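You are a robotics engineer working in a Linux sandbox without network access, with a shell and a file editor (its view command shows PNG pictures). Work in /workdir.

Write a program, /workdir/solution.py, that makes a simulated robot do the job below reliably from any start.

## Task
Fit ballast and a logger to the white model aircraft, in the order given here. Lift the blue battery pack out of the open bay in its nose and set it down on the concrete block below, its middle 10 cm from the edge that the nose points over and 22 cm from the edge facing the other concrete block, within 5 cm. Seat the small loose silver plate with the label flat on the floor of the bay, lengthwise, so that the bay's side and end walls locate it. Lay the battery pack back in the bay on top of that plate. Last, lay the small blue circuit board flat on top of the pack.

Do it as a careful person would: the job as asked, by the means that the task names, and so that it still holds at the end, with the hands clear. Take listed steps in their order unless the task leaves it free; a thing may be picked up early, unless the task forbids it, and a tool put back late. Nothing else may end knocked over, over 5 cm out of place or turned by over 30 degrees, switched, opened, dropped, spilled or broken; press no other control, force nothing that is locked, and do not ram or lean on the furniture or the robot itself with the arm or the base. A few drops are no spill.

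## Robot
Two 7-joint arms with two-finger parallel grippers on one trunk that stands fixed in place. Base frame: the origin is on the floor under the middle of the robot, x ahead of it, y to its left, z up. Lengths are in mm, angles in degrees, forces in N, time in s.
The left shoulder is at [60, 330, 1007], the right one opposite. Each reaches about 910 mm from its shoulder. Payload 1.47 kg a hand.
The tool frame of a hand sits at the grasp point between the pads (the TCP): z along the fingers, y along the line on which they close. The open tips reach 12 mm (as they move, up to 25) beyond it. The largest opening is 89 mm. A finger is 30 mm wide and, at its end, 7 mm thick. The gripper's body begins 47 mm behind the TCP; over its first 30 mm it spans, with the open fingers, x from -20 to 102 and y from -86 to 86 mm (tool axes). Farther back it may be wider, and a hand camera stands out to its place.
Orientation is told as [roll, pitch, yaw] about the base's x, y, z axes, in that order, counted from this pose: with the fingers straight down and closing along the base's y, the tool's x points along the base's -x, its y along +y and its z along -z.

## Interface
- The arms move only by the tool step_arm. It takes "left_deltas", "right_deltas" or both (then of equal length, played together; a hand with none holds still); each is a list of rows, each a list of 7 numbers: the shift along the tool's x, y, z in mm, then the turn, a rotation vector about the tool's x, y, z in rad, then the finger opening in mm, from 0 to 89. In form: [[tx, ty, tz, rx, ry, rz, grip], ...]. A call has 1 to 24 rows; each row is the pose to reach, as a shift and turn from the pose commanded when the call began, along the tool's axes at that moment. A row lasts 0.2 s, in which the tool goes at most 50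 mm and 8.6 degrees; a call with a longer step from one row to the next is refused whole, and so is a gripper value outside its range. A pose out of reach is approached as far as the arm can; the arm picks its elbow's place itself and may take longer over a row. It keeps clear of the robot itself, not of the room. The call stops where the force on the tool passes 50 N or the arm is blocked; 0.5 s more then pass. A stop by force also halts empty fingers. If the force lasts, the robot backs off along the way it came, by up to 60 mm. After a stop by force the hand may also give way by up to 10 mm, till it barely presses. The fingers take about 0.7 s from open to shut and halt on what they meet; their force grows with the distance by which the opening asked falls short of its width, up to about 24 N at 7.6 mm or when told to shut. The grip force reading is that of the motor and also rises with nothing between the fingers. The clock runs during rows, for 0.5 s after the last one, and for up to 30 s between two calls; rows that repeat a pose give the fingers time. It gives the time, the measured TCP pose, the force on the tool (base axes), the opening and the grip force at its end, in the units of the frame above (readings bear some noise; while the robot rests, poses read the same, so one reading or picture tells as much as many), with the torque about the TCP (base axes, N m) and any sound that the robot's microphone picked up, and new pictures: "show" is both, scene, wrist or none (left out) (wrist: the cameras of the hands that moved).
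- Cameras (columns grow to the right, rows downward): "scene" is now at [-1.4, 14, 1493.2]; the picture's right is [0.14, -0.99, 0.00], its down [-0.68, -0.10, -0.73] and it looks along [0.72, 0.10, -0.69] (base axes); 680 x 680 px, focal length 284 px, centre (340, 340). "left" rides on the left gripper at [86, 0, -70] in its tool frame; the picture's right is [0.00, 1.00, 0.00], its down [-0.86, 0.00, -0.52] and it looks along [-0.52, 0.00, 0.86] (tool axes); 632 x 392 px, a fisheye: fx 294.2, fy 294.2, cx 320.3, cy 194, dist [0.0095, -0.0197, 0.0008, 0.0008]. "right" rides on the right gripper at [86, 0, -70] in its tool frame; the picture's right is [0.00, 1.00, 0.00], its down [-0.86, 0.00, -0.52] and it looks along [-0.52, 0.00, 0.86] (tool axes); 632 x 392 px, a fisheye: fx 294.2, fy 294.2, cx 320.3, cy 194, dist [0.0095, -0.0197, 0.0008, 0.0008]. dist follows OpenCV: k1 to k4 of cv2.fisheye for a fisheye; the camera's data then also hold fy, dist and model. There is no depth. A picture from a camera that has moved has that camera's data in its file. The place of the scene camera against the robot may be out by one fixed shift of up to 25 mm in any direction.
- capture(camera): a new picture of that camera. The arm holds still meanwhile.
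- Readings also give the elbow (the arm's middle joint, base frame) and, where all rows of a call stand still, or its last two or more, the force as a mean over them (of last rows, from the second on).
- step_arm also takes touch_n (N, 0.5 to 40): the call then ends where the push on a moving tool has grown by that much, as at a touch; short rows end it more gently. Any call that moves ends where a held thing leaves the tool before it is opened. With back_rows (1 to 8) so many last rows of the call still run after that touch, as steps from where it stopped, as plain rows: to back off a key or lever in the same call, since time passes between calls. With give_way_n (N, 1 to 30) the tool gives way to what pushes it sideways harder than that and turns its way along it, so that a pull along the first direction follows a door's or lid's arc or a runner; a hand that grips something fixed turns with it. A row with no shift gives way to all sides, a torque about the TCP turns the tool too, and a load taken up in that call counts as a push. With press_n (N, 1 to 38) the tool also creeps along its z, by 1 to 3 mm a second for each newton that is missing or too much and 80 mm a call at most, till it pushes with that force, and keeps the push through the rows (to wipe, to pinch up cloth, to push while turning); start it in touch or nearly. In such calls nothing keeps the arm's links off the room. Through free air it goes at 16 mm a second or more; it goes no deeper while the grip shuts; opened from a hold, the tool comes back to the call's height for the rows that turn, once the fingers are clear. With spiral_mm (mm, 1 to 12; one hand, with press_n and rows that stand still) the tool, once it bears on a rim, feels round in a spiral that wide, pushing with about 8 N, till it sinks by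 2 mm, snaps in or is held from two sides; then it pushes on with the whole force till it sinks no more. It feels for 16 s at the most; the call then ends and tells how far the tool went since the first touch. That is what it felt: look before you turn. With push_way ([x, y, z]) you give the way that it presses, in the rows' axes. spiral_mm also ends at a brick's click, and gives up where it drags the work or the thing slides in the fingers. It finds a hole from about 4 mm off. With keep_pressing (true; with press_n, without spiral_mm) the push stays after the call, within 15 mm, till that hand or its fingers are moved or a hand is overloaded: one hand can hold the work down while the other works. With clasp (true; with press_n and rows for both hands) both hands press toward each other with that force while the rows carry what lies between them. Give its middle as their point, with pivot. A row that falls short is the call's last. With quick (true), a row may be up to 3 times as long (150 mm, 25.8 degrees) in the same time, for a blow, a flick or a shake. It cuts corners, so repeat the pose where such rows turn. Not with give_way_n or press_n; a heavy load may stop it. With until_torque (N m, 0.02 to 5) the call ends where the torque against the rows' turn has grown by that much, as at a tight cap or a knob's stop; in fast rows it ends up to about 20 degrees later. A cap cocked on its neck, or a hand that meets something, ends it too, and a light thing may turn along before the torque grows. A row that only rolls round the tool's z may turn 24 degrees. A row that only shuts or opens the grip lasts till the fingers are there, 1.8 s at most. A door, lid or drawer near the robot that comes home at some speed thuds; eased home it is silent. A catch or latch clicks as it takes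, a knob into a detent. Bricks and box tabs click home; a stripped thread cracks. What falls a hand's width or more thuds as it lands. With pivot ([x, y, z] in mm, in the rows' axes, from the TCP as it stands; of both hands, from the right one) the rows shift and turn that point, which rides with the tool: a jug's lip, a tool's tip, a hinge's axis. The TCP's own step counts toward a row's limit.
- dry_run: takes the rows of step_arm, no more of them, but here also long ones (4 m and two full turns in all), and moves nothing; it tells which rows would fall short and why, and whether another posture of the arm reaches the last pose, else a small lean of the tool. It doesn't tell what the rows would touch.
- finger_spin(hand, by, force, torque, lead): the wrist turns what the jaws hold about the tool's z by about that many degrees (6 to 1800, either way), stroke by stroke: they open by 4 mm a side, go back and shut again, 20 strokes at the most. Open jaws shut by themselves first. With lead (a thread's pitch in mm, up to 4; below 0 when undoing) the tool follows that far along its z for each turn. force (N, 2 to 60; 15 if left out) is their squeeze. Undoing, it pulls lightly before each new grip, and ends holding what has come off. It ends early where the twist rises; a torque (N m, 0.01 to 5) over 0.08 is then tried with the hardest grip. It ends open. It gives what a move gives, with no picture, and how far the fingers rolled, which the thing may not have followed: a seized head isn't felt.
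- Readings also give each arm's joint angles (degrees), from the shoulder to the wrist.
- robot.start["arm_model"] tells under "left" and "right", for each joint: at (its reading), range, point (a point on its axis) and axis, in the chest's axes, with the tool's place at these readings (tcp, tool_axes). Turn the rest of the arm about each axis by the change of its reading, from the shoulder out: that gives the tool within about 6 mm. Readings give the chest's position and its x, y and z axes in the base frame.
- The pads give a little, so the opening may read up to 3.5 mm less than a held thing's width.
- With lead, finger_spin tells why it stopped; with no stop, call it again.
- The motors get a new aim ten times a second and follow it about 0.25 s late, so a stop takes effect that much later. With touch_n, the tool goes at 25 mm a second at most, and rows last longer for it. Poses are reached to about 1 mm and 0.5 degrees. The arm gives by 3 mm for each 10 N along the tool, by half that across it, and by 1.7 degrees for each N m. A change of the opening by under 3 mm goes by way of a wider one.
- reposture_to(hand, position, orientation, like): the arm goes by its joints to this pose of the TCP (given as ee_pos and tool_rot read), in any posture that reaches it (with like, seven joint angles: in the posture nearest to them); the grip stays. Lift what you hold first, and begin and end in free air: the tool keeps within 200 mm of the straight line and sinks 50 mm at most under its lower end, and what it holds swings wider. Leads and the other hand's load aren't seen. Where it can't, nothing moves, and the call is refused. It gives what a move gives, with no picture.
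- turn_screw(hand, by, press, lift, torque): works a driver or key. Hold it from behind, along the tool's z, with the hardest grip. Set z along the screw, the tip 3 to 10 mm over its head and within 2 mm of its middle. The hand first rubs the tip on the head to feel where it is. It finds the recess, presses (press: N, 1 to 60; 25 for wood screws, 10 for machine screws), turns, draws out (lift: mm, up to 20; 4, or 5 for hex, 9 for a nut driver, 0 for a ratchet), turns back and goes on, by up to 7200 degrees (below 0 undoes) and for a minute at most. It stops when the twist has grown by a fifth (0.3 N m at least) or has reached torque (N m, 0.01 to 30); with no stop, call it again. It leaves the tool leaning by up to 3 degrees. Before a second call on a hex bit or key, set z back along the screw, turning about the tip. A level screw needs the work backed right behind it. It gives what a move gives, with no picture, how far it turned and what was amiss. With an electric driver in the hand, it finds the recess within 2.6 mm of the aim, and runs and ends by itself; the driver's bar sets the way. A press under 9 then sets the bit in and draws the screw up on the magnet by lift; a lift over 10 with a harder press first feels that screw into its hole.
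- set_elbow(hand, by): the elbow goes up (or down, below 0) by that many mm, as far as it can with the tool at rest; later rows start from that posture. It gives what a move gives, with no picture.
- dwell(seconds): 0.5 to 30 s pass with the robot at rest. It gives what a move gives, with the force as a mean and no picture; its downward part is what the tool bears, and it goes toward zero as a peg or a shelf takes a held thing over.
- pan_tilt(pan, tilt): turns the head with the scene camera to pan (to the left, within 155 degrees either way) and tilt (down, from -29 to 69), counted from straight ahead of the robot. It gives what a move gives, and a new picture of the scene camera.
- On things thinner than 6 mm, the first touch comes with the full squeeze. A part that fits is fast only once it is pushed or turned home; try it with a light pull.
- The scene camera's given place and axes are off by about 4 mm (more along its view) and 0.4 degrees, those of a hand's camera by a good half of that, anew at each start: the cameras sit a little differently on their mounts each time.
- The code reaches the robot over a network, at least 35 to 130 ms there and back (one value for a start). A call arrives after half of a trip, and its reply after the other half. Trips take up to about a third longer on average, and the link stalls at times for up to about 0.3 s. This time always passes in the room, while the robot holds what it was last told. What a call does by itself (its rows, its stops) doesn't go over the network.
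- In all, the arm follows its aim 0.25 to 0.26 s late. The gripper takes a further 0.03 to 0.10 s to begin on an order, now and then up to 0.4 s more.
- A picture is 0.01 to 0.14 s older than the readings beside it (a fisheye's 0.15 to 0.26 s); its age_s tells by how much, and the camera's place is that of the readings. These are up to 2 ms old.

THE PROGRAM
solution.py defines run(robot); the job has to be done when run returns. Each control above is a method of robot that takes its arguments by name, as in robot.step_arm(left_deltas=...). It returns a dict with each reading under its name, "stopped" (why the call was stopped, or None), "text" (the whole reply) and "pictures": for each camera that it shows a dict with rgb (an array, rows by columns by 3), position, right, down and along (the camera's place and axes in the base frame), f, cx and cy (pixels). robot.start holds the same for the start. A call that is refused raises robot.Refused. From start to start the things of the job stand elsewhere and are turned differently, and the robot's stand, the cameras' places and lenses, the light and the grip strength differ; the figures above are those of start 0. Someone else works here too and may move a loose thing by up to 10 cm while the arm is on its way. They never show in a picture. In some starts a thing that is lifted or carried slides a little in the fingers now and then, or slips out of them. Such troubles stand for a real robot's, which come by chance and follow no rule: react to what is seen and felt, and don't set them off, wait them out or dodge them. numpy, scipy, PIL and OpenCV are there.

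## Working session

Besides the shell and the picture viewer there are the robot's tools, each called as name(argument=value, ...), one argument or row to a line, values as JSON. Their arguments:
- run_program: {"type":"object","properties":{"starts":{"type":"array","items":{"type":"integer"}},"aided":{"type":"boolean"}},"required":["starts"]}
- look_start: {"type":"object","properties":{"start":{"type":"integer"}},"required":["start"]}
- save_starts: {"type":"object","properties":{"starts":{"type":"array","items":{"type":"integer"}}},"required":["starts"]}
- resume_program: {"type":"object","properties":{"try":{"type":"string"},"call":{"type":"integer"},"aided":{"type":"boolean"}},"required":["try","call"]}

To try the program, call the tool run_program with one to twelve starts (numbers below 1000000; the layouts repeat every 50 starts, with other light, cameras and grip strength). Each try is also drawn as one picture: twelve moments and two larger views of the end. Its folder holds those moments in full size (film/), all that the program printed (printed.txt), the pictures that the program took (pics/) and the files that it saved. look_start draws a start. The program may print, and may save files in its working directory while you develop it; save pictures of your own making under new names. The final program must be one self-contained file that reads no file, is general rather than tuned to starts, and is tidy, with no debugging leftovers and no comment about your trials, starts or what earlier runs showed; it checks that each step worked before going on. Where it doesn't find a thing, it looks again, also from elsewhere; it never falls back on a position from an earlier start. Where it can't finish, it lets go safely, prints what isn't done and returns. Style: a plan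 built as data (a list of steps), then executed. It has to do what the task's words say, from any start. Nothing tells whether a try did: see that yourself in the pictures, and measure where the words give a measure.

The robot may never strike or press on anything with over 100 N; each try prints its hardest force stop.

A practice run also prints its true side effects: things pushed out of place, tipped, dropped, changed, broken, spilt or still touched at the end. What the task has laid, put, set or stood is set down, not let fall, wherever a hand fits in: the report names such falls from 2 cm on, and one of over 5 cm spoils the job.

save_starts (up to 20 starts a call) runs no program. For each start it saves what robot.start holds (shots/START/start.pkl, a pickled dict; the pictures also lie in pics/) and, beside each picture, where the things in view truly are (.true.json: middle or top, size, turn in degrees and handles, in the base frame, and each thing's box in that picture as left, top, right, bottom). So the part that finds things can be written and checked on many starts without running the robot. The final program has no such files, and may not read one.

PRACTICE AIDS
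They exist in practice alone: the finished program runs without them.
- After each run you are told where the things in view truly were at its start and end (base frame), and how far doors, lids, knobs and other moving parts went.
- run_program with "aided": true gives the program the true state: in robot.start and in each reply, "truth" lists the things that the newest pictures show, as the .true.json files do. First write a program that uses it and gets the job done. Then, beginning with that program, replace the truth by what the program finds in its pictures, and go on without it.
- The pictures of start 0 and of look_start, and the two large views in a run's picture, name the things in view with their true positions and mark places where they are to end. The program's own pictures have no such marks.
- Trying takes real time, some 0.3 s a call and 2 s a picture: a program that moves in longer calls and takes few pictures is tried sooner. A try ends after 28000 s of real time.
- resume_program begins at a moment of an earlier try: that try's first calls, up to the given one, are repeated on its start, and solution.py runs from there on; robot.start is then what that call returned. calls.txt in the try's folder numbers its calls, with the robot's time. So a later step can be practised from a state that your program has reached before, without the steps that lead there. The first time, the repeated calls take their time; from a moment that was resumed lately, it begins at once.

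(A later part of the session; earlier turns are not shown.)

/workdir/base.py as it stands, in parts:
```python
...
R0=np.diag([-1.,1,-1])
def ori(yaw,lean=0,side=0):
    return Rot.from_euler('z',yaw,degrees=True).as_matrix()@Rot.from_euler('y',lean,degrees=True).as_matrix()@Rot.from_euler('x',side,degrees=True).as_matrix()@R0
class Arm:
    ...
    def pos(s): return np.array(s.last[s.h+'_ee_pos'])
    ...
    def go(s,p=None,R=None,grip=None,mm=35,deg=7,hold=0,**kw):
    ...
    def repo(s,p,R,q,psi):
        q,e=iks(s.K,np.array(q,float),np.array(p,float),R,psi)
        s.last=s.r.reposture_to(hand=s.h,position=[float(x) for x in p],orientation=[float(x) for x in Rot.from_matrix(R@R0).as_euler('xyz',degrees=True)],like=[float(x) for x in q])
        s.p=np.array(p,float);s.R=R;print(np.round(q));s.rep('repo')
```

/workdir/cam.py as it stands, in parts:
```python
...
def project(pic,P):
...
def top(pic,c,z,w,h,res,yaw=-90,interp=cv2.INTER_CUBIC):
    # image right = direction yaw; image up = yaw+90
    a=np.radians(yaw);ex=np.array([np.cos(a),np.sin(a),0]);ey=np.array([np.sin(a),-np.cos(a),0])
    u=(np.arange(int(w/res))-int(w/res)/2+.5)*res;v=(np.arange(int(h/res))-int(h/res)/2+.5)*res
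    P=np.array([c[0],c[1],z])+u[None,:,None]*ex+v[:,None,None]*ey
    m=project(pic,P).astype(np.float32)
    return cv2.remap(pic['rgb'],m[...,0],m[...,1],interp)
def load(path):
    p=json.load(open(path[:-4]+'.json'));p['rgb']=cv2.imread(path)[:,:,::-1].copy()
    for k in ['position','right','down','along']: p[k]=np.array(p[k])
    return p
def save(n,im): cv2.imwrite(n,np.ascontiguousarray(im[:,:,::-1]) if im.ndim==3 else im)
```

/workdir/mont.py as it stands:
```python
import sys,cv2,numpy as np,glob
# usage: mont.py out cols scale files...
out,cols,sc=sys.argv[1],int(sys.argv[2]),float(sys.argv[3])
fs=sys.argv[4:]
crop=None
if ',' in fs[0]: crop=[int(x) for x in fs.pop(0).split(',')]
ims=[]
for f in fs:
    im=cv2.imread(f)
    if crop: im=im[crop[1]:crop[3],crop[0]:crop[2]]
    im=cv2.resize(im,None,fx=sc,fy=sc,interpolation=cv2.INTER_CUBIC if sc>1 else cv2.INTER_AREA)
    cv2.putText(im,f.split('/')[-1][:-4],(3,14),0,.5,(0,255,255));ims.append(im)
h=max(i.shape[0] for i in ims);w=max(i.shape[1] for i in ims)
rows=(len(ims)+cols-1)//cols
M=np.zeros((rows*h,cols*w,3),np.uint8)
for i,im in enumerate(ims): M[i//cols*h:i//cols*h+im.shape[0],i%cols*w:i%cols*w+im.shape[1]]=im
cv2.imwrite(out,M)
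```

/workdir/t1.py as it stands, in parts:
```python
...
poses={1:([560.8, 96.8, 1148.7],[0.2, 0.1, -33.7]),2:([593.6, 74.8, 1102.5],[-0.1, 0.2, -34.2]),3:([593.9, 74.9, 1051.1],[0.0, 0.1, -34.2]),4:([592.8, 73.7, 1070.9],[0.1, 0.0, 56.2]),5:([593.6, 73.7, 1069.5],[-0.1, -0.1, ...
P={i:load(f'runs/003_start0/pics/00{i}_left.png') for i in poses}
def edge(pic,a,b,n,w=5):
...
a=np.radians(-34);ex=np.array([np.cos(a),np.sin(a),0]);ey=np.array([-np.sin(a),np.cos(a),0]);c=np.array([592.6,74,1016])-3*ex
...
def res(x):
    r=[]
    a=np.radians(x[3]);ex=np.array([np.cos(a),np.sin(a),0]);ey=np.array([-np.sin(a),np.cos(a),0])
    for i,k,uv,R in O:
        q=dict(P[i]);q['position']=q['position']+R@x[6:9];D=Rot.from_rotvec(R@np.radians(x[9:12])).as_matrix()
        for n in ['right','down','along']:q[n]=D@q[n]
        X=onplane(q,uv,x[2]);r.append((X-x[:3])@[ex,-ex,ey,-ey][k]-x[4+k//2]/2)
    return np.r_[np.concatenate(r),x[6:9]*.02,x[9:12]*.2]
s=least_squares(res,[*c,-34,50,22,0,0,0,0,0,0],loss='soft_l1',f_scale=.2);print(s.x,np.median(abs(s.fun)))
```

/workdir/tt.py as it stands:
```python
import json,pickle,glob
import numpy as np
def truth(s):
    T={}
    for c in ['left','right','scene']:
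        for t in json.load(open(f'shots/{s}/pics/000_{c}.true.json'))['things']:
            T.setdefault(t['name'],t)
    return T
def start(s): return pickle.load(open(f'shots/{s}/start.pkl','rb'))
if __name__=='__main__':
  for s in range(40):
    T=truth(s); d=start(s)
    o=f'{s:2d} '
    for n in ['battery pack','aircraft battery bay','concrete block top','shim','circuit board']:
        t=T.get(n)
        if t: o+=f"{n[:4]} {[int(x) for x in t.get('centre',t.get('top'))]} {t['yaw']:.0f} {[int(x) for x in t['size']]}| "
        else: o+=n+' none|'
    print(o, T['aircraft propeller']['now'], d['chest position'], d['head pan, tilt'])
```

View /workdir/v/a.png

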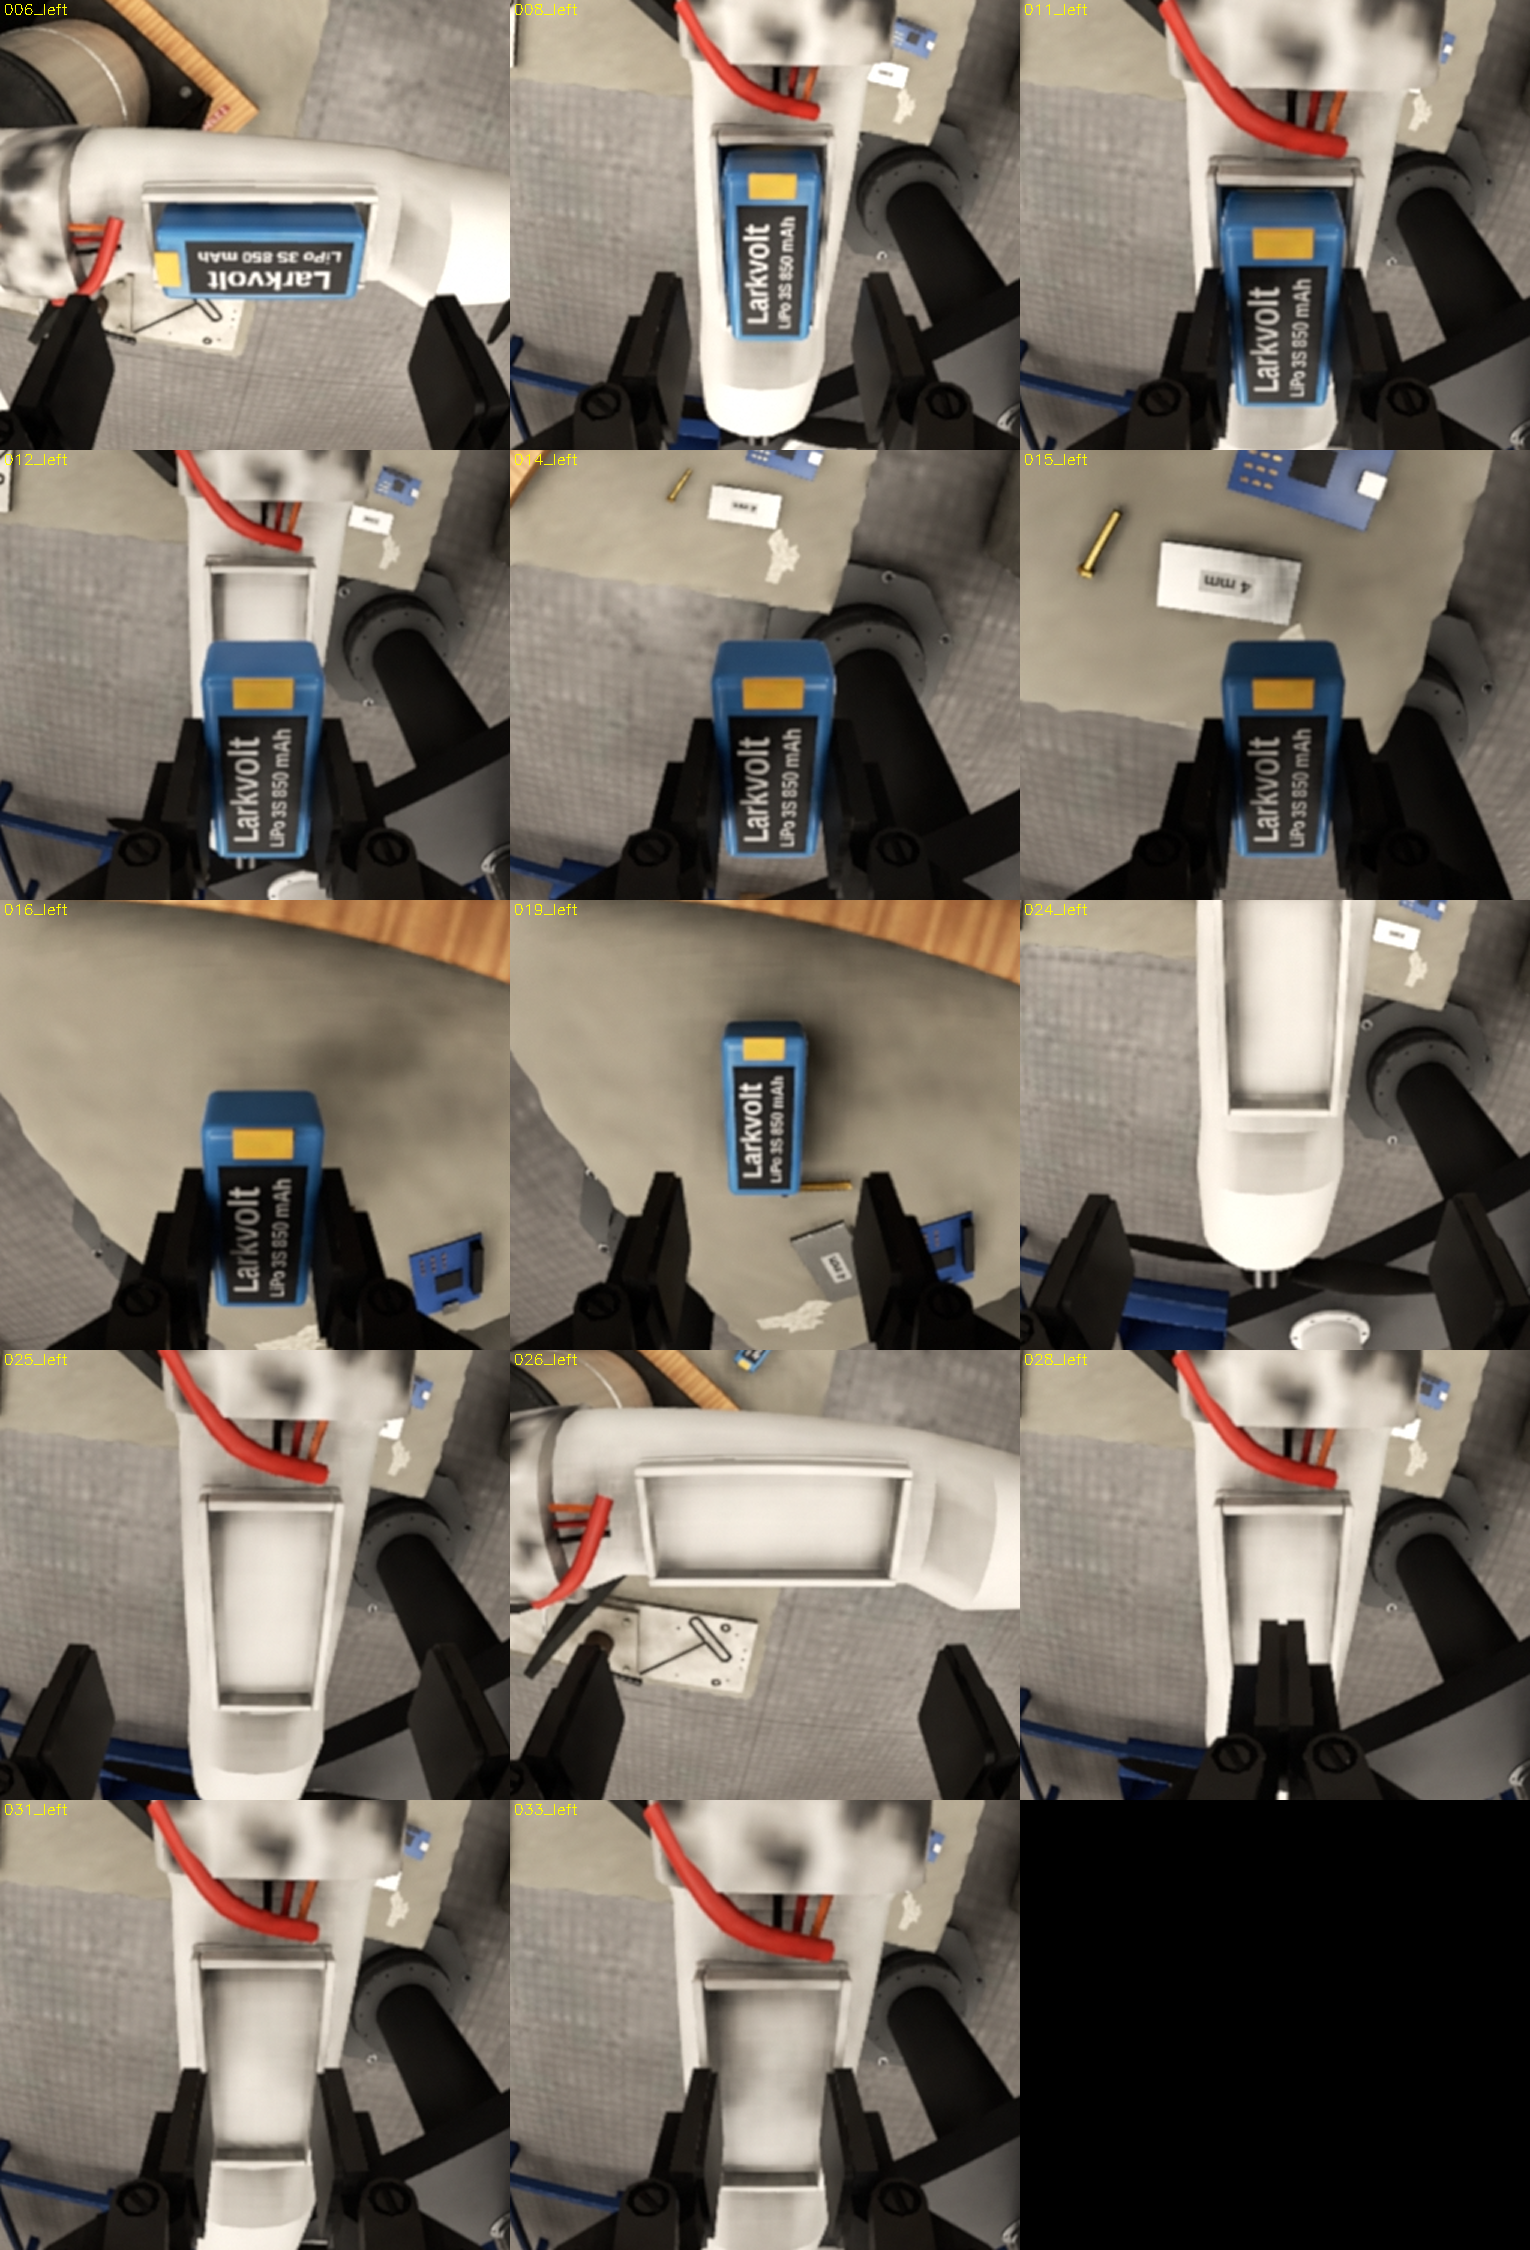

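```bash
cd /workdir; cat > mk.sh <<'E'
(cat kin.py; grep -v '^from kin' col.py; cat base.py $1) > solution.py
E
cat > e3.py <<'E'
def ext(w): return 12+np.sqrt(55**2-(35.465-(89-w)/2)**2)-42.04
def run(robot):
    L=Arm(robot,'left');R=Arm(robot,'right')
    rep=L.rep;L.rep=R.rep=lambda *a:None
    R.go([280,-420,1280],ori(0))
    L.repo([450,60,1180],ori(146),[60,50,-100,80,70,110,0],85)
    B=np.array([592.6,74,0]);at=lambda u,v,z:B+AF.T@[u,v,z]
    L.go(at(-45,-180,1080))
    r=L.go(at(-45,-180,760),show='both',hold=3)
    T={t['name']:t for t in robot.start['truth']}
    def up(r,n):
        T.update({t['name']:t for t in r['truth']});t=T[n];return t['centre'],t['yaw'],t['tilt'],t['foot_top_z']
    for n,w,dy in [('shim',30,0),('circuit board',40,0),('circuit board',60,90)]:
      for lean in [0,10,25]:
        t=T[n];c=np.array(t['centre']);c[2]=550;yaw=(t['yaw']+dy-60)%180+60
        O=ori(yaw,lean);z=O[:,2];h=15*np.sin(np.radians(lean))
        p=c-z*ext(w)+[0,0,h]
        L.go(p+[0,0,60],O,grip=w+14,hold=3,show='wrist')
        L.go(p+[0,0,8],mm=15)
        L.go(p+[0,0,-8],mm=1.5,touch_n=2.5);print(n,w,lean,'touch',np.round(L.pos()-p,1),np.round(L.p-p,1),L.last['left_contact_force'])
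        L.go(L.p+[0,0,(ext(w)-ext(w+14))*-z[2]+.3]);print('   raised',np.round(L.pos()-p,1))
        L.go(grip=0,hold=2);print('   shut',np.round(L.pos()-p,1),L.last['left_contact_force'],L.last['left_grip_width'])
        r=L.go(p+[0,0,60],hold=4,show='wrist');print('   lifted',L.last['left_grip_width'],up(r,n),r['stopped'])
        L.go(p+[0,0,8],mm=15)
        L.go(p+[0,0,-8],mm=1.5,touch_n=2.5);print('   down',np.round(L.pos()-p,1))
        L.go(grip=w+10,hold=1)
        r=L.go(p+[0,0,60],hold=3,show='wrist');print('   left',up(r,n))
E
sh mk.sh e3.py
```

```text
(no output)
```

run_program(
  starts=[0],
  aided=true,
)

```text
start 0: the program ran to its end; ended at 155 s after 94 calls; force stops 0; side effects: none; picture: runs/005_start0/film.png
truly, at the start (base frame, mm): battery pack middle [593.0, 74.0, 1005.0], turned -124.0 degrees; concrete block top top [537.0, -14.0, 550.0], turned -135.0 degrees; shim middle [490.0, -46.0, 552.0], turned 46.0 degrees; aircraft battery bay top [593.0, 74.0, 994.0], turned -124.0 degrees; circuit board middle [513.0, -104.0, 554.0], turned -141.0 degrees; aircraft propeller middle [474.0, 163.0, 976.0], turned to -0.0 degrees (shut 0.0, open 360.0); right wing middle [563.0, -396.0, 979.0], turned to 0.0 degrees (shut -5.0, open 5.0)
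truly, at the end (base frame, mm): battery pack middle [593.0, 74.0, 1005.0], turned -124.0 degrees; concrete block top top [537.0, -14.0, 550.0], turned -135.0 degrees; shim middle [491.0, -46.0, 552.0], turned 46.0 degrees; aircraft battery bay top [593.0, 74.0, 994.0], turned -124.0 degrees; circuit board middle [569.0, -73.0, 554.0], turned -141.0 degrees; size five bolt middle [538.0, -12.0, 553.0], turned -70.0 degrees; blue blower air hose middle [775.0, -225.0, 610.0]; blue cooling blower speed dial middle [657.0, -351.0, 585.0], turned to 0.0 degrees (shut 0.0, open 100.0); blue cooling blower middle [726.0, -342.0, 589.0], turned -111.0 degrees; right wing middle [563.0, -396.0, 979.0], turned to 0.0 degrees (shut -5.0, open 5.0); aircraft propeller middle [474.0, 163.0, 976.0], turned to -0.0 degrees (shut 0.0, open 360.0)
truly, parts that move: aircraft propeller turns from 0 (shut) to 360 (open) degrees: -0 at the start, -0 to -0 on the way, -0 at the end; right wing turns from -5 (shut) to 5 (open) degrees: 0 at the start, 0 to 0 on the way, 0 at the end; model aircraft slides from -6 (shut) to 6 (open) mm: -0 at the start, -0 to -0 on the way, -0 at the end; blue cooling blower speed dial turns from 0 (shut) to 100 (open) degrees: 0 at the start, 0 to 0 on the way, 0 at the end

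   down [ 0.  -0.1  0.7]
   left ([490.0, -46.0, 552.0], 46.0, 0, [550.0, 554.0])
shim 30 10 touch [-0.6  0.8 -1. ] [-0.6  0.8 -1. ] [0.0, 0.1, 0.5]
   raised [-0.7  0.7  0. ]
   shut [-0.9  0.3  0.5] [-0.5, -0.4, -0.8] 30.0
   lifted 30.0 ([490.0, -45.0, 611.0], 46.0, 0, [609.0, 613.0]) None
   down [ 0.4 -0.8  0.6]
   left ([490.0, -47.0, 552.0], 46.0, 0, [550.0, 554.0])
shim 30 25 touch [-0.2 -0.5 -1. ] [-0.2 -0.5 -1. ] [-1.4, 0.0, 0.7]
   raised [-0.3 -0.4  0.1]
   shut [-0.3 -0.6  0.3] [0.0, -0.4, 0.0] 30.2
   lifted 30.2 ([490.0, -45.0, 611.0], 46.0, 0, [609.0, 613.0]) None
   down [0.6 0.7 0.2]
   left ([491.0, -46.0, 552.0], 46.0, 0, [550.0, 554.0])
circuit board 40 0 touch [-0.6 -0.7 -1.6] [-0.6 -0.7 -1.6] [-0.7, 0.4, 0.8]
   raised [-0.5 -0.6  0.4]
   shut [-0.6 -0.8  0.3] [0.5, -0.1, 0.2] 39.9
   lifted 39.9 ([569.0, -73.0, 612.0], -141.0, 0, [608.0, 617.0]) None
   down [-0.2 -0.6  0.6]
   left ([569.0, -72.0, 554.0], -141.0, 0, [550.0, 559.0])
circuit board 40 10 touch [ 0.1  0.3 -1.6] [ 0.1  0.3 -1.6] [0.0, 0.5, 0.4]
   raised [-0.1  1.2  0.4]
   shut [0.9 1.3 0.4] [0.6, -0.1, 0.2] 39.8
   lifted 39.8 ([566.0, -72.0, 615.0], -141.0, 0, [611.0, 620.0]) None
   down [-1.   0.9  0.4]
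   left ([567.0, -72.0, 554.0], -141.0, 0, [550.0, 559.0])
circuit board 40 25 touch [ 0.5 -0.3 -1.3] [ 0.5 -0.3 -1.3] [0.1, -0.6, 0.9]
   raised [ 0.6 -1.4  0.2]
   shut [ 0.5 -1.5  0.4] [-0.7, -0.8, 0.8] 40.4
   lifted 40.4 ([566.0, -73.0, 614.0], -141.0, 0, [609.0, 618.0]) None
   down [ 0.9 -0.3  0.6]
   left ([568.0, -72.0, 554.0], -141.0, 0, [550.0, 559.0])
circuit board 60 0 touch [-0.9  0.3 -3.3] [-0.9  0.3 -3.3] [0.7, 0.1, 0.9]
   raised [-1.  -0.1  0.2]
   shut [-1.1 -0.3  0.5] [-0.7, 0.3, 0.4] 59.8
   lifted 59.8 ([568.0, -71.0, 613.0], -141.0, 0, [609.0, 618.0]) None
   down [ 0.2 -0.4  0.5]
   left ([569.0, -73.0, 554.0], -141.0, 0, [550.0, 559.0])
circuit board 60 10 touch [-0.2  0.5 -3.2] [-0.2  0.5 -3.2] [0.5, 0.2, -0.2]
   raised [-0.1  0.1  0.2]
   shut [ 0.3 -0.1  0.7] [0.1, -0.5, -0.5] 60.1
   lifted 60.1 ([568.0, -74.0, 614.0], -141.0, 0, [609.0, 618.0]) None
   down [ 0.7 -0.1  0.8]
   left ([569.0, -73.0, 554.0], -141.0, 0, [550.0, 559.0])
circuit board 60 25 touch [-0.8 -0.6 -2.9] [-0.8 -0.6 -2.9] [-0.8, 0.1, 0.7]
   raised [-0.8 -0.6  0.3]
   shut [-0.8 -0.8  0.5] [-0.1, -0.3, -1.0] 60.0
   lifted 60.0 ([569.0, -72.0, 613.0], -141.0, 0, [609.0, 618.0]) None
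   down [ 0.3 -0.5  0.4]
   left ([569.0, -73.0, 554.0], -141.0, 0, [550.0, 559.0])
```

```bash
cd /workdir/runs/005_start0/pics; ls *.png | tr '\n' ' '; python3 /workdir/mont.py /workdir/v/a.png 3 0.8 $(ls *left.png | sed -n '2,5p;7p;10p;12,13p;16p;19p;22p;28p')
```

```text
000_left.png 000_right.png 000_scene.png 005_left.png 005_scene.png 006_left.png 012_left.png 017_left.png 019_left.png 025_left.png 030_left.png 031_left.png 038_left.png 043_left.png 044_left.png 050_left.png 055_left.png 057_left.png 063_left.png 068_left.png 069_left.png 076_left.png 081_left.png 082_left.png 089_left.png 094_left.png 095_left.png 101_left.png 106_left.png 107_left.png 113_left.png 118_left.png 
```

View /workdir/v/a.png

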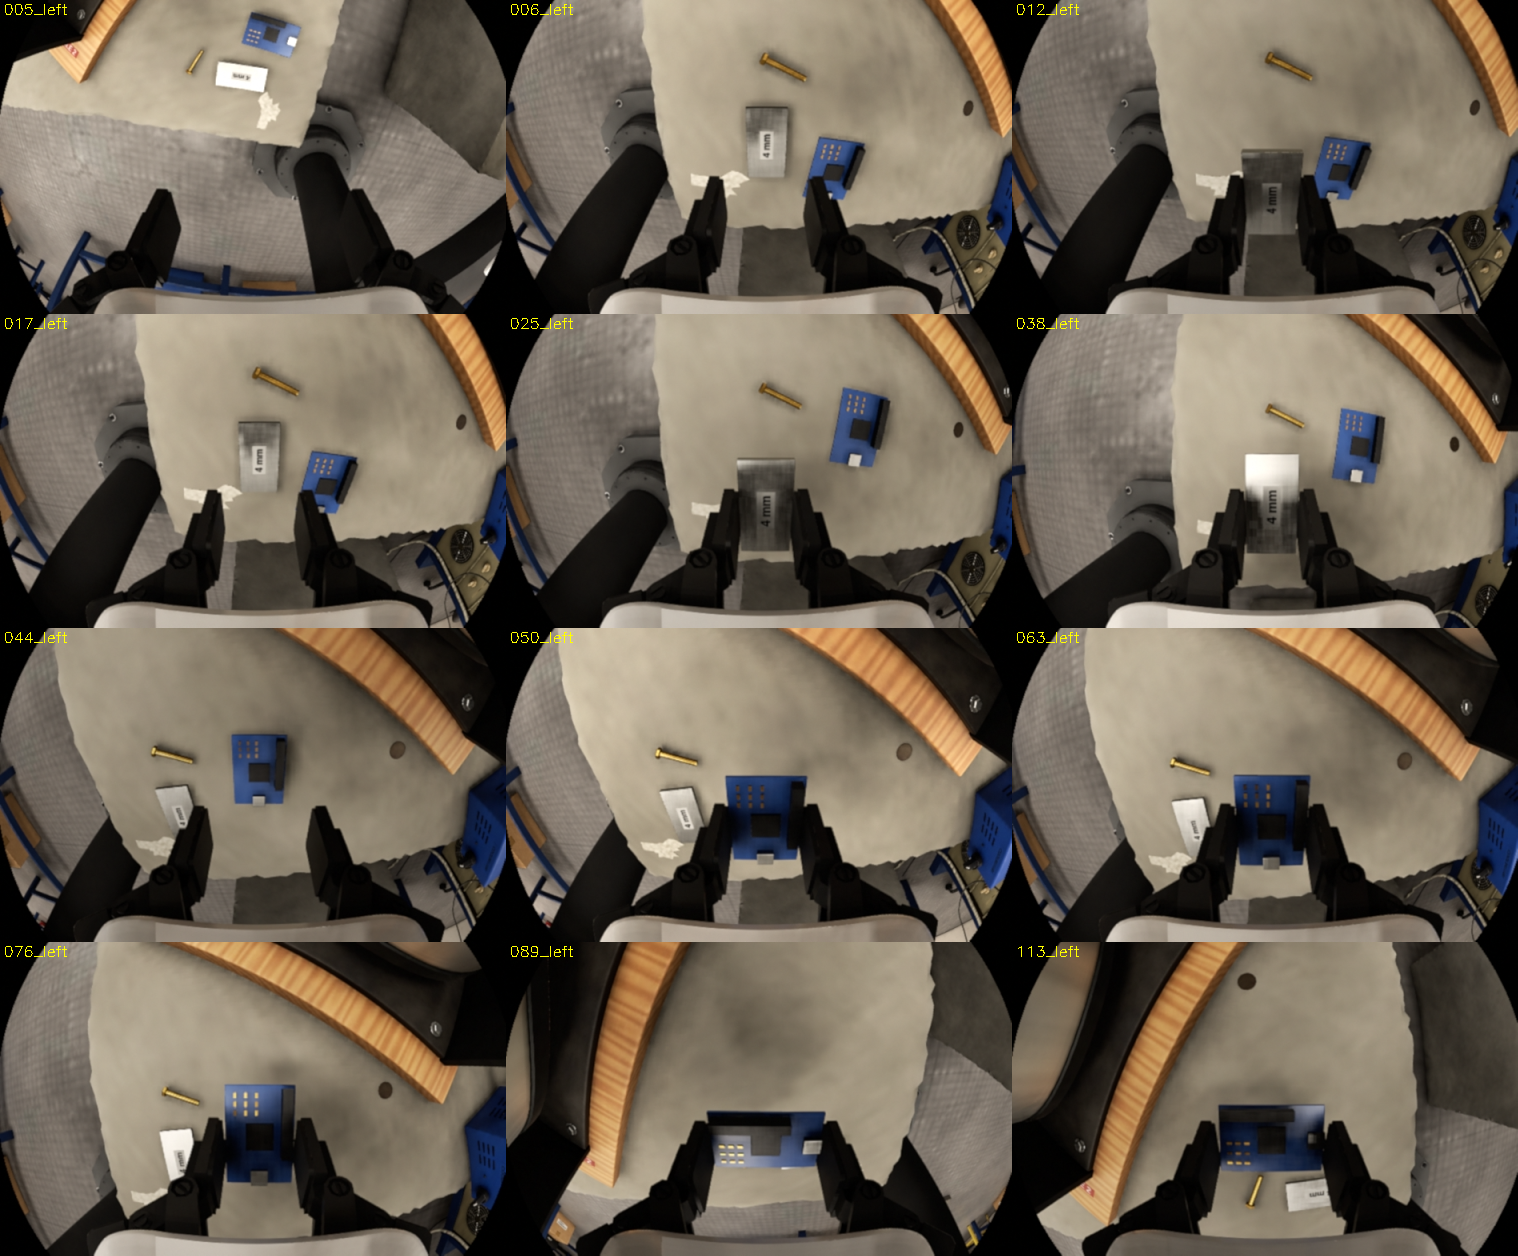

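```bash
cd /workdir; python3 - <<'E'
s=open('t1.py').read()
import re
s=re.sub(r"poses=.*\n","poses={4:([559.3, 98.2, 1099.9],[-0.1, 0.1, 145.9]),5:([593.4, 75.7, 1060.0],[-0.1, 0.1, 145.9]),6:([592.2, 74.2, 1060.4],[0.1, 0.2, 55.9]),8:([592.8, 73.6, 1059.9],[-0.1, 0.1, 145.7]),11:([592.4, 74.2, 1028.0],[0.0, 0.0, 146.2])}\n",s,1)
s=s.replace("runs/003_start0/pics/00{i}_left","runs/004_start0/pics/{i:03d}_left").replace("x[6:9]*.02","x[6:9]*[.02,.02,0],(x[2]-1016.3)")
s+='''
B=(592.6,74)
ims=[]
for i in [24,25,26,31]:
    p=load(f'runs/004_start0/pics/{i:03d}_left.png');ims.append(top(p,B,1003,110,60,.2,-34))
for i in [5,6]:
    p=load(f'runs/004_start0/pics/{i:03d}_left.png');ims.append(top(p,B,1016,110,60,.2,-34))
p=load(f'runs/003_start0/pics/016_right.png');ims.append(top(p,(490,-46),554,110,60,.2,46));ims.append(top(p,(513,-104),552,110,60,.2,39))
p=load(f'runs/005_start0/pics/006_left.png');ims.append(top(p,(490,-46),554,110,60,.2,46))
save('v/a.png',np.vstack([np.hstack(ims[i*3:i*3+3]) for i in range(3)]))
'''
open('t1.py','w').write(s)
E
python3 t1.py
```

```text
4 [ 86.05   0.15 -69.45] [-51.8    0.03  85.53] [-0.11 99.99 -0.09] [53.   20.7   1.11 -2.15]
5 [ 85.83   0.18 -69.65] [-51.86   0.01  85.5 ] [ -0.1  100.    -0.09] [52.3  20.61  2.76 -1.68]
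6 [ 85.53  -0.38 -69.5 ] [-51.7    0.06  85.61] [ 0.07 99.99 -0.04] [52.18 20.5  -1.39 -2.95]
8 [ 85.94   0.05 -69.85] [-51.81   0.09  85.53] [-0.03 99.99 -0.12] [52.1  20.6   3.25 -1.99]
11 [ 85.9    0.14 -69.7 ] [-51.76   0.04  85.57] [ -0.05 100.    -0.09] [50.48 20.39  4.26 -1.79]
[ 590.07   75.39 1016.3   -34.17   54.66   21.58    2.39   -1.54   -4.41
    0.21   -0.68   -0.16] 0.12262206435513257<stdin>:3: DeprecationWarning: 'count' is passed as positional argument
```

View /workdir/v/a.png

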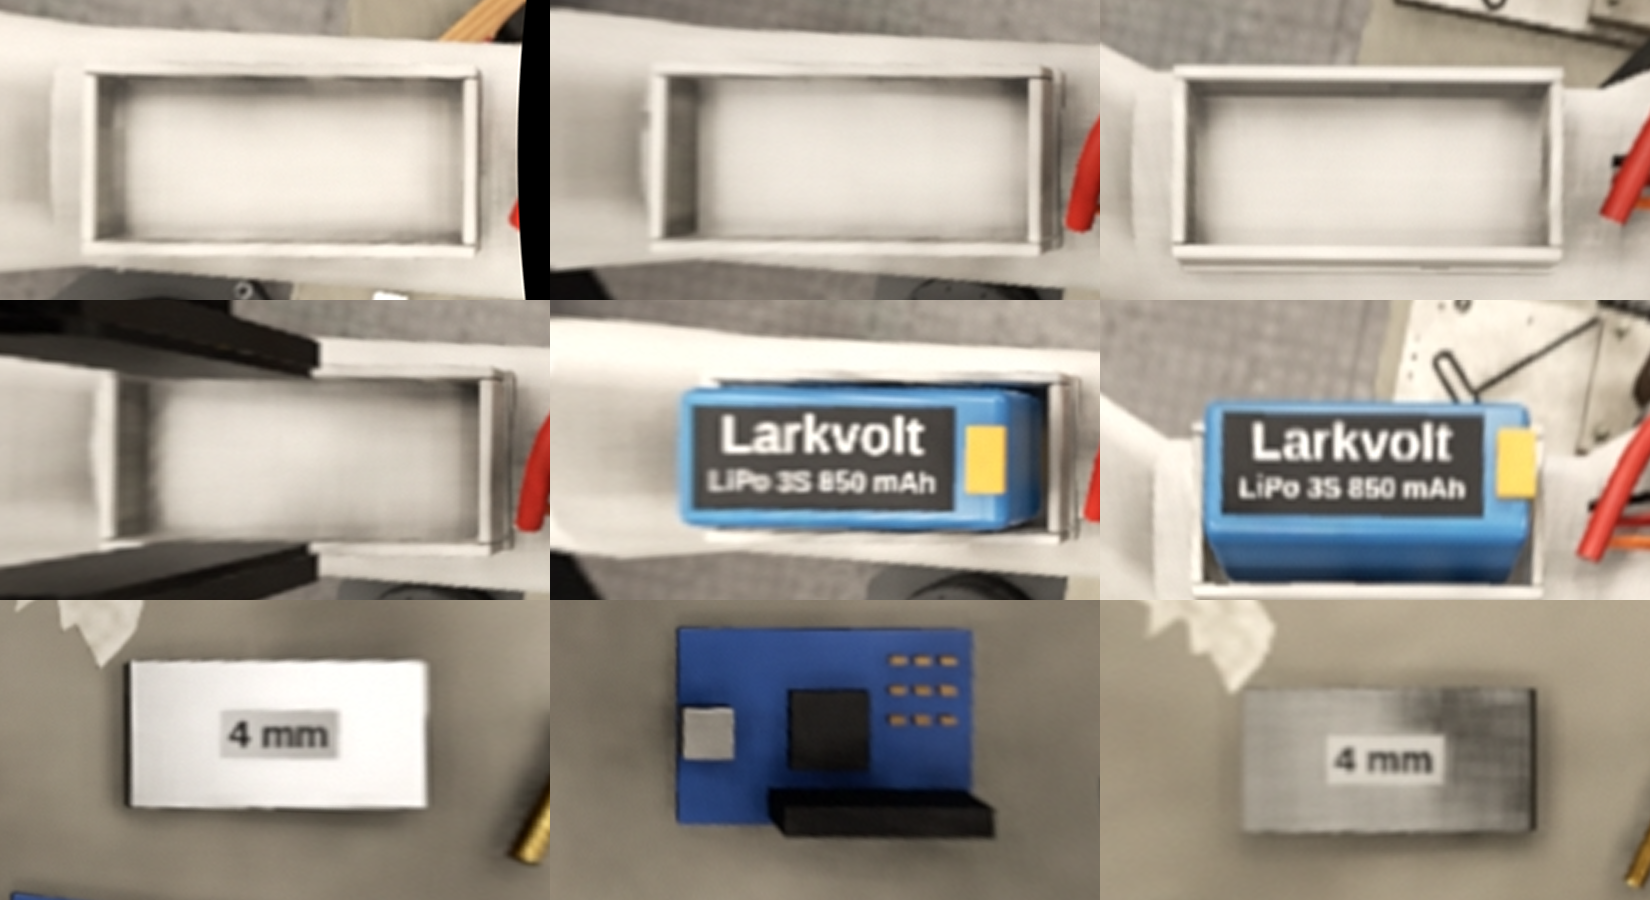

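```bash
cd /workdir; python3 -c "
from tt import *
from cam import *
S=np.array([start(s)['pictures'][h]['rgb'] for s in range(40) for h in ['left','right']])
g=lambda a:(255*(a/255.)**.6).astype(np.uint8)
m=np.median(S,0)
f=lambda a:cv2.resize(g(a[225:392,60:580]),None,fx=3,fy=3,interpolation=cv2.INTER_CUBIC)
save('v/a.png',np.vstack([f(m),f(S[0]),f(S[5])]))
"
```

```text
(no output)
```

View /workdir/v/a.png

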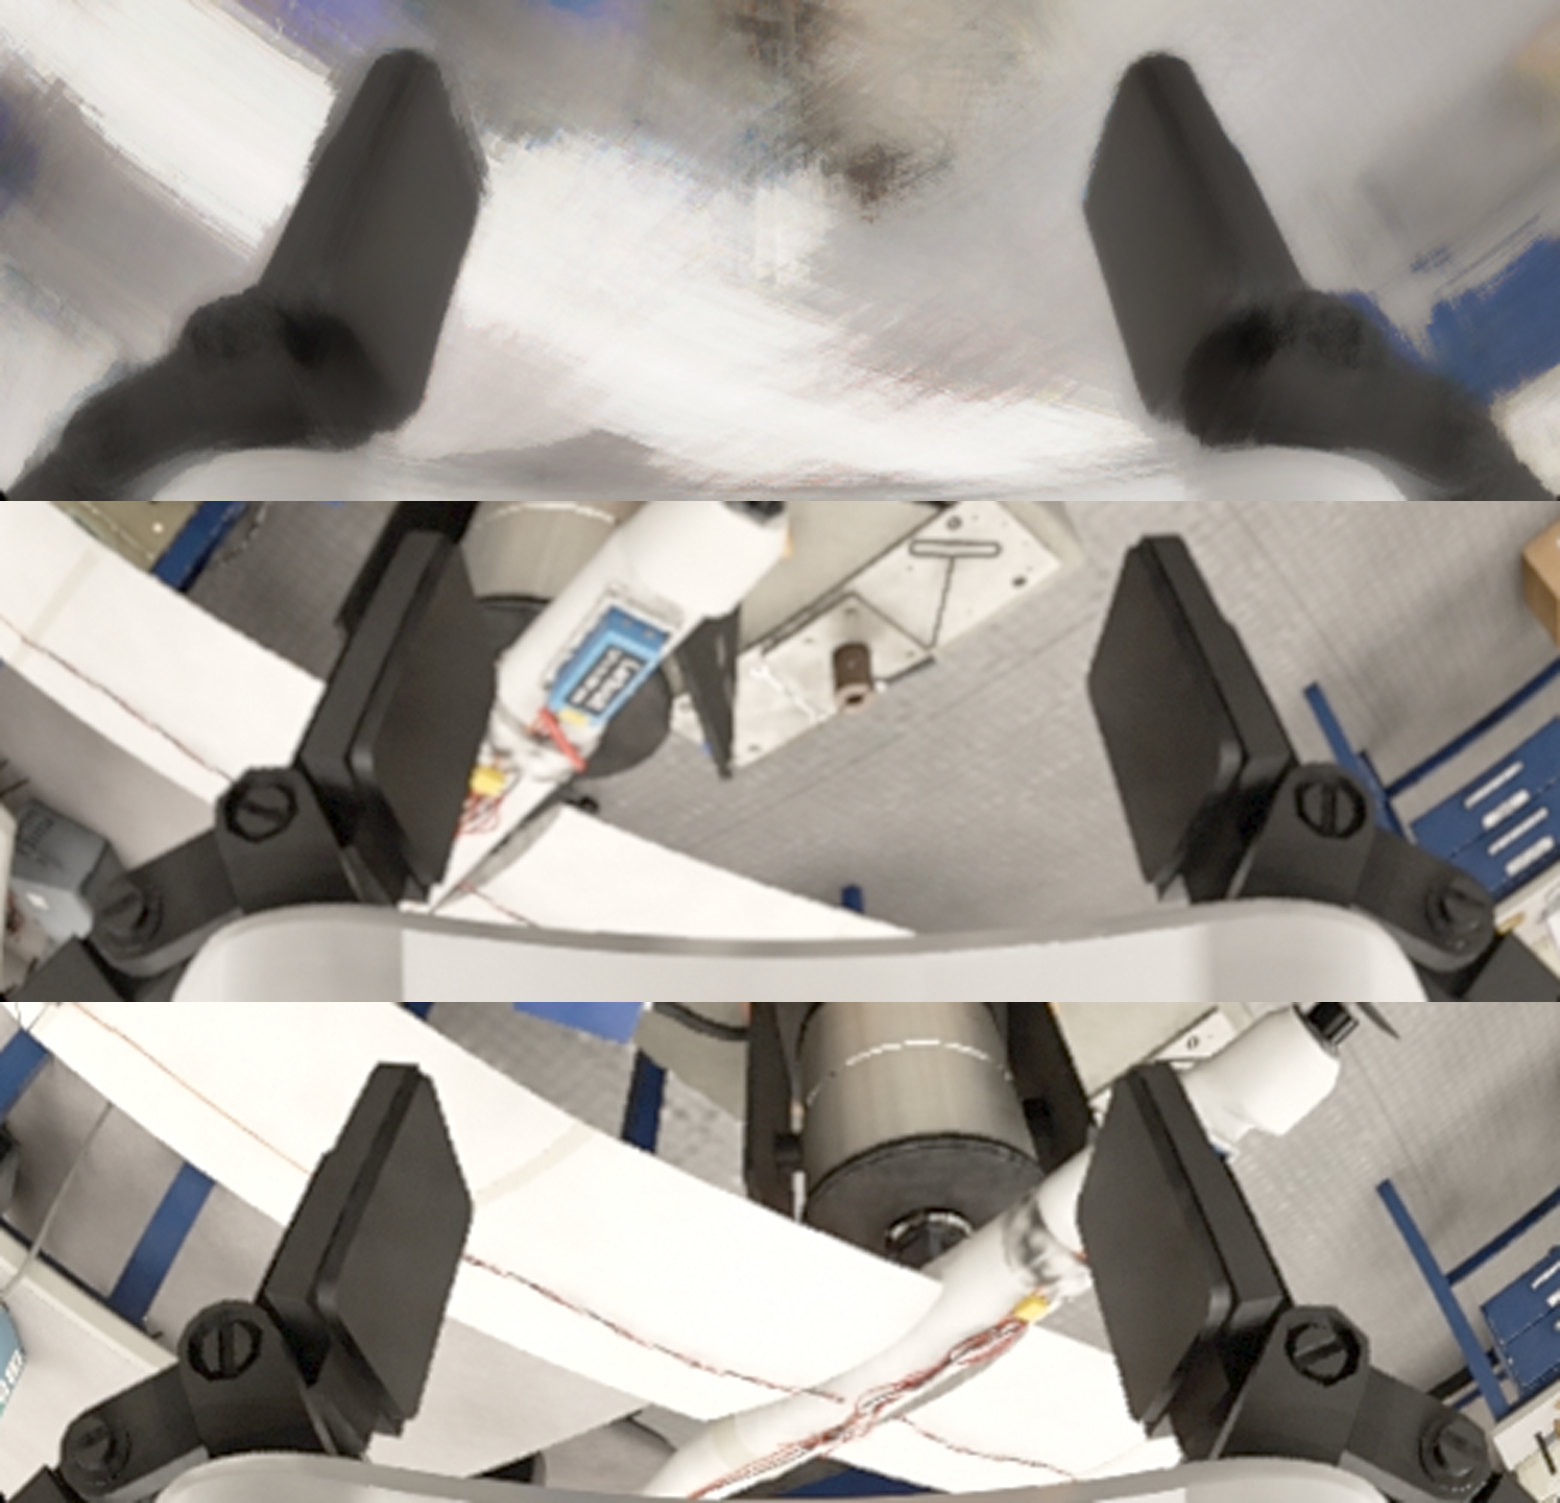

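```bash
cd /workdir; cat > t6.py <<'E'
from tt import *
from cam import *
from base import *
from scipy.optimize import least_squares
from scipy.ndimage import map_coordinates,gaussian_filter1d
np.set_printoptions(precision=2,suppress=True,linewidth=160)
al=[];ps=[]
for s in range(40):
    d=start(s)
    for h in ['left','right']:
        R=Rot.from_euler('xyz',d[h+'_tool_rot'],degrees=True).as_matrix()@R0
        al.append(R.T@d['pictures'][h]['along']);ps.append(R.T@(d['pictures'][h]['position']-d[h+'_ee_pos']))
al=np.mean(al,0);print(al*100,np.mean(ps[::2],0),np.std(ps[::2],0))
a=np.arctan2(-al[0],al[2])
NOM=dict(start(0)['pictures']['left']);NOM.update(position=np.array([85.8,0,-69.7]),along=np.array([-np.sin(a),0,np.cos(a)]),right=np.array([0,1.,0]),down=np.array([-np.cos(a),0,-np.sin(a)]))
def mount(x,p=NOM,R=np.eye(3)):
    q=dict(p);q['position']=q['position']+R@x[:3];D=Rot.from_rotvec(R@np.radians(x[3:6])).as_matrix()
    for n in ['right','down','along']:q[n]=D@q[n]
    return q
def model(g,w=88.7):
    X=[];T=[];N=[];h=w/2
    for s in (1,-1):
        for a,b,n,k in [((16,h+2.8,g[0]),(16,h+5.6,g[0]),(0,0,1),5),((10,h,g[1]),(-10,h,g[1]),(0,0,1),10),((g[2],h,6),(g[2],h,-20),(-1,0,0),12),((16,h+g[3],10),(16,h+g[3],1),(0,1,0),6)]:
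            a,b,n=[np.array(v,float)*[1,s,1] for v in (a,b,n)]
            for t in np.linspace(0,1,k): X.append(a+(b-a)*t);T.append((b-a)/np.linalg.norm(b-a));N.append(n)
    return np.array(X),np.array(T),np.array(N)
def trace(cam,G,X,T,N,reach):
    u=project(cam,X);t=project(cam,X+.1*T)-u;n=np.stack([t[:,1],-t[:,0]],1);n/=np.linalg.norm(n,axis=1,keepdims=True)
    n*=np.sign(((project(cam,X+.1*N)-u)*n).sum(1))[:,None]
    s=np.arange(-reach,reach,.1);p=u[:,None]+n[:,None]*s[:,None]
    g=gaussian_filter1d(map_coordinates(G,[p[...,1],p[...,0]],order=1),7,axis=1,order=1,mode='nearest')*10
    k=g.argmax(1);return u+n*s[k][:,None],n,np.clip(g.max(1)/12,0,1)
def fit(rgb,g):
    G=np.minimum(rgb.mean(2),170);X,T,N=model(g);x=np.zeros(6)
    for reach in (14,6,3):
        u,n,w=trace(mount(x),G,X,T,N,reach)
        f=lambda x:np.r_[((project(mount(x),X)-u)*n).sum(1)*w/.5,x[:3]/2,x[3:]/.3]
        s=least_squares(f,x,loss='soft_l1' if reach>3 else 'cauchy');x=s.x
    return x,(u,n,w),np.median(abs(s.fun[:-6]))*.5
g=np.array([12,11,-15,7.])
ims=[start(s)['pictures'][h]['rgb'] for s in range(40) for h in ['left','right']]
for it in range(3):
    F=[fit(im,g) for im in ims];xs=np.array([f[0] for f in F]);print(xs.mean(0),xs.std(0),np.mean([f[2] for f in F]))
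    xs-=xs.mean(0)
    g=least_squares(lambda g:np.concatenate([((project(mount(x),model(g)[0])-f[1][0])*f[1][1]).sum(1)*f[1][2] for x,f in zip(xs,F)]),g,loss='soft_l1',f_scale=.3).x;print(g)
print(np.array([f[0] for f in F[:10]]))
for n in ['004_start0/pics/000','004_start0/pics/004','004_start0/pics/005','004_start0/pics/006','004_start0/pics/026','003_start0/pics/002','003_start0/pics/007']:
    r=fit(load(f'runs/{n}_left.png')['rgb'],g);print(n,r[0],round(r[2],2))
E
python3 t6.py
```

```text
[-51.69  -0.01  85.6 ] [ 85.76  -0.04 -69.67] [0.32 0.3  0.17]
[-3.03  0.08 -2.13 -0.13  1.91  0.02] [2.34 1.71 2.81 0.4  1.11 0.57] 0.29643191628054855
[ 10.48  10.69 -13.7    7.18]
[-0.25 -0.23 -0.33 -0.12  0.2  -0.16] [1.89 1.44 2.47 0.16 0.36 0.38] 0.1502467116477335
[ 10.46  11.   -13.62   7.15]
[-0.15 -0.21 -0.01 -0.1   0.08 -0.17] [1.87 1.43 2.45 0.21 0.32 0.38] 0.13013752864742817
[ 10.45  11.02 -13.62   7.14]
[[ 1.02 -1.5  -4.91  0.19 -0.08 -0.04]
 [ 0.94 -1.6   1.36 -0.25  0.83 -0.18]
 [ 1.96 -1.77 -1.44 -0.09  0.05  0.24]
 [ 4.77 -0.76 -4.1   0.01  0.06 -0.13]
 [ 1.61 -1.18 -1.68  0.09  0.27 -0.25]
 [ 1.3   0.81 -0.15 -0.19  0.19 -0.1 ]
 [ 0.73  0.52  0.88  0.1   0.04 -0.26]
 [ 2.28 -1.97 -4.73 -0.52  0.16 -0.3 ]
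 [-1.91 -1.08 -0.77  0.12  0.04  0.12]
 [-1.14  0.3  -2.3  -0.44  0.07 -0.15]]
004_start0/pics/000 [ 1.02 -1.47 -4.91  0.2  -0.08 -0.04] 0.08
004_start0/pics/004 [ 1.16 -1.86 -4.7   0.07 -0.15 -0.15] 0.1
004_start0/pics/005 [ 1.08 -1.5  -5.41 -0.04  0.02  0.08] 0.06
004_start0/pics/006 [ 1.   -2.26 -4.83 -0.02  0.01 -0.3 ] 0.12
004_start0/pics/026 [ 1.06 -1.65 -4.84  0.09 -0.07 -0.05] 0.09
003_start0/pics/002 [-0.45 -2.32 -6.24 -0.05  0.98 -0.33] 0.15
003_start0/pics/007 [ 1.06 -1.75 -4.87  0.08 -0.07 -0.1 ] 0.09
```

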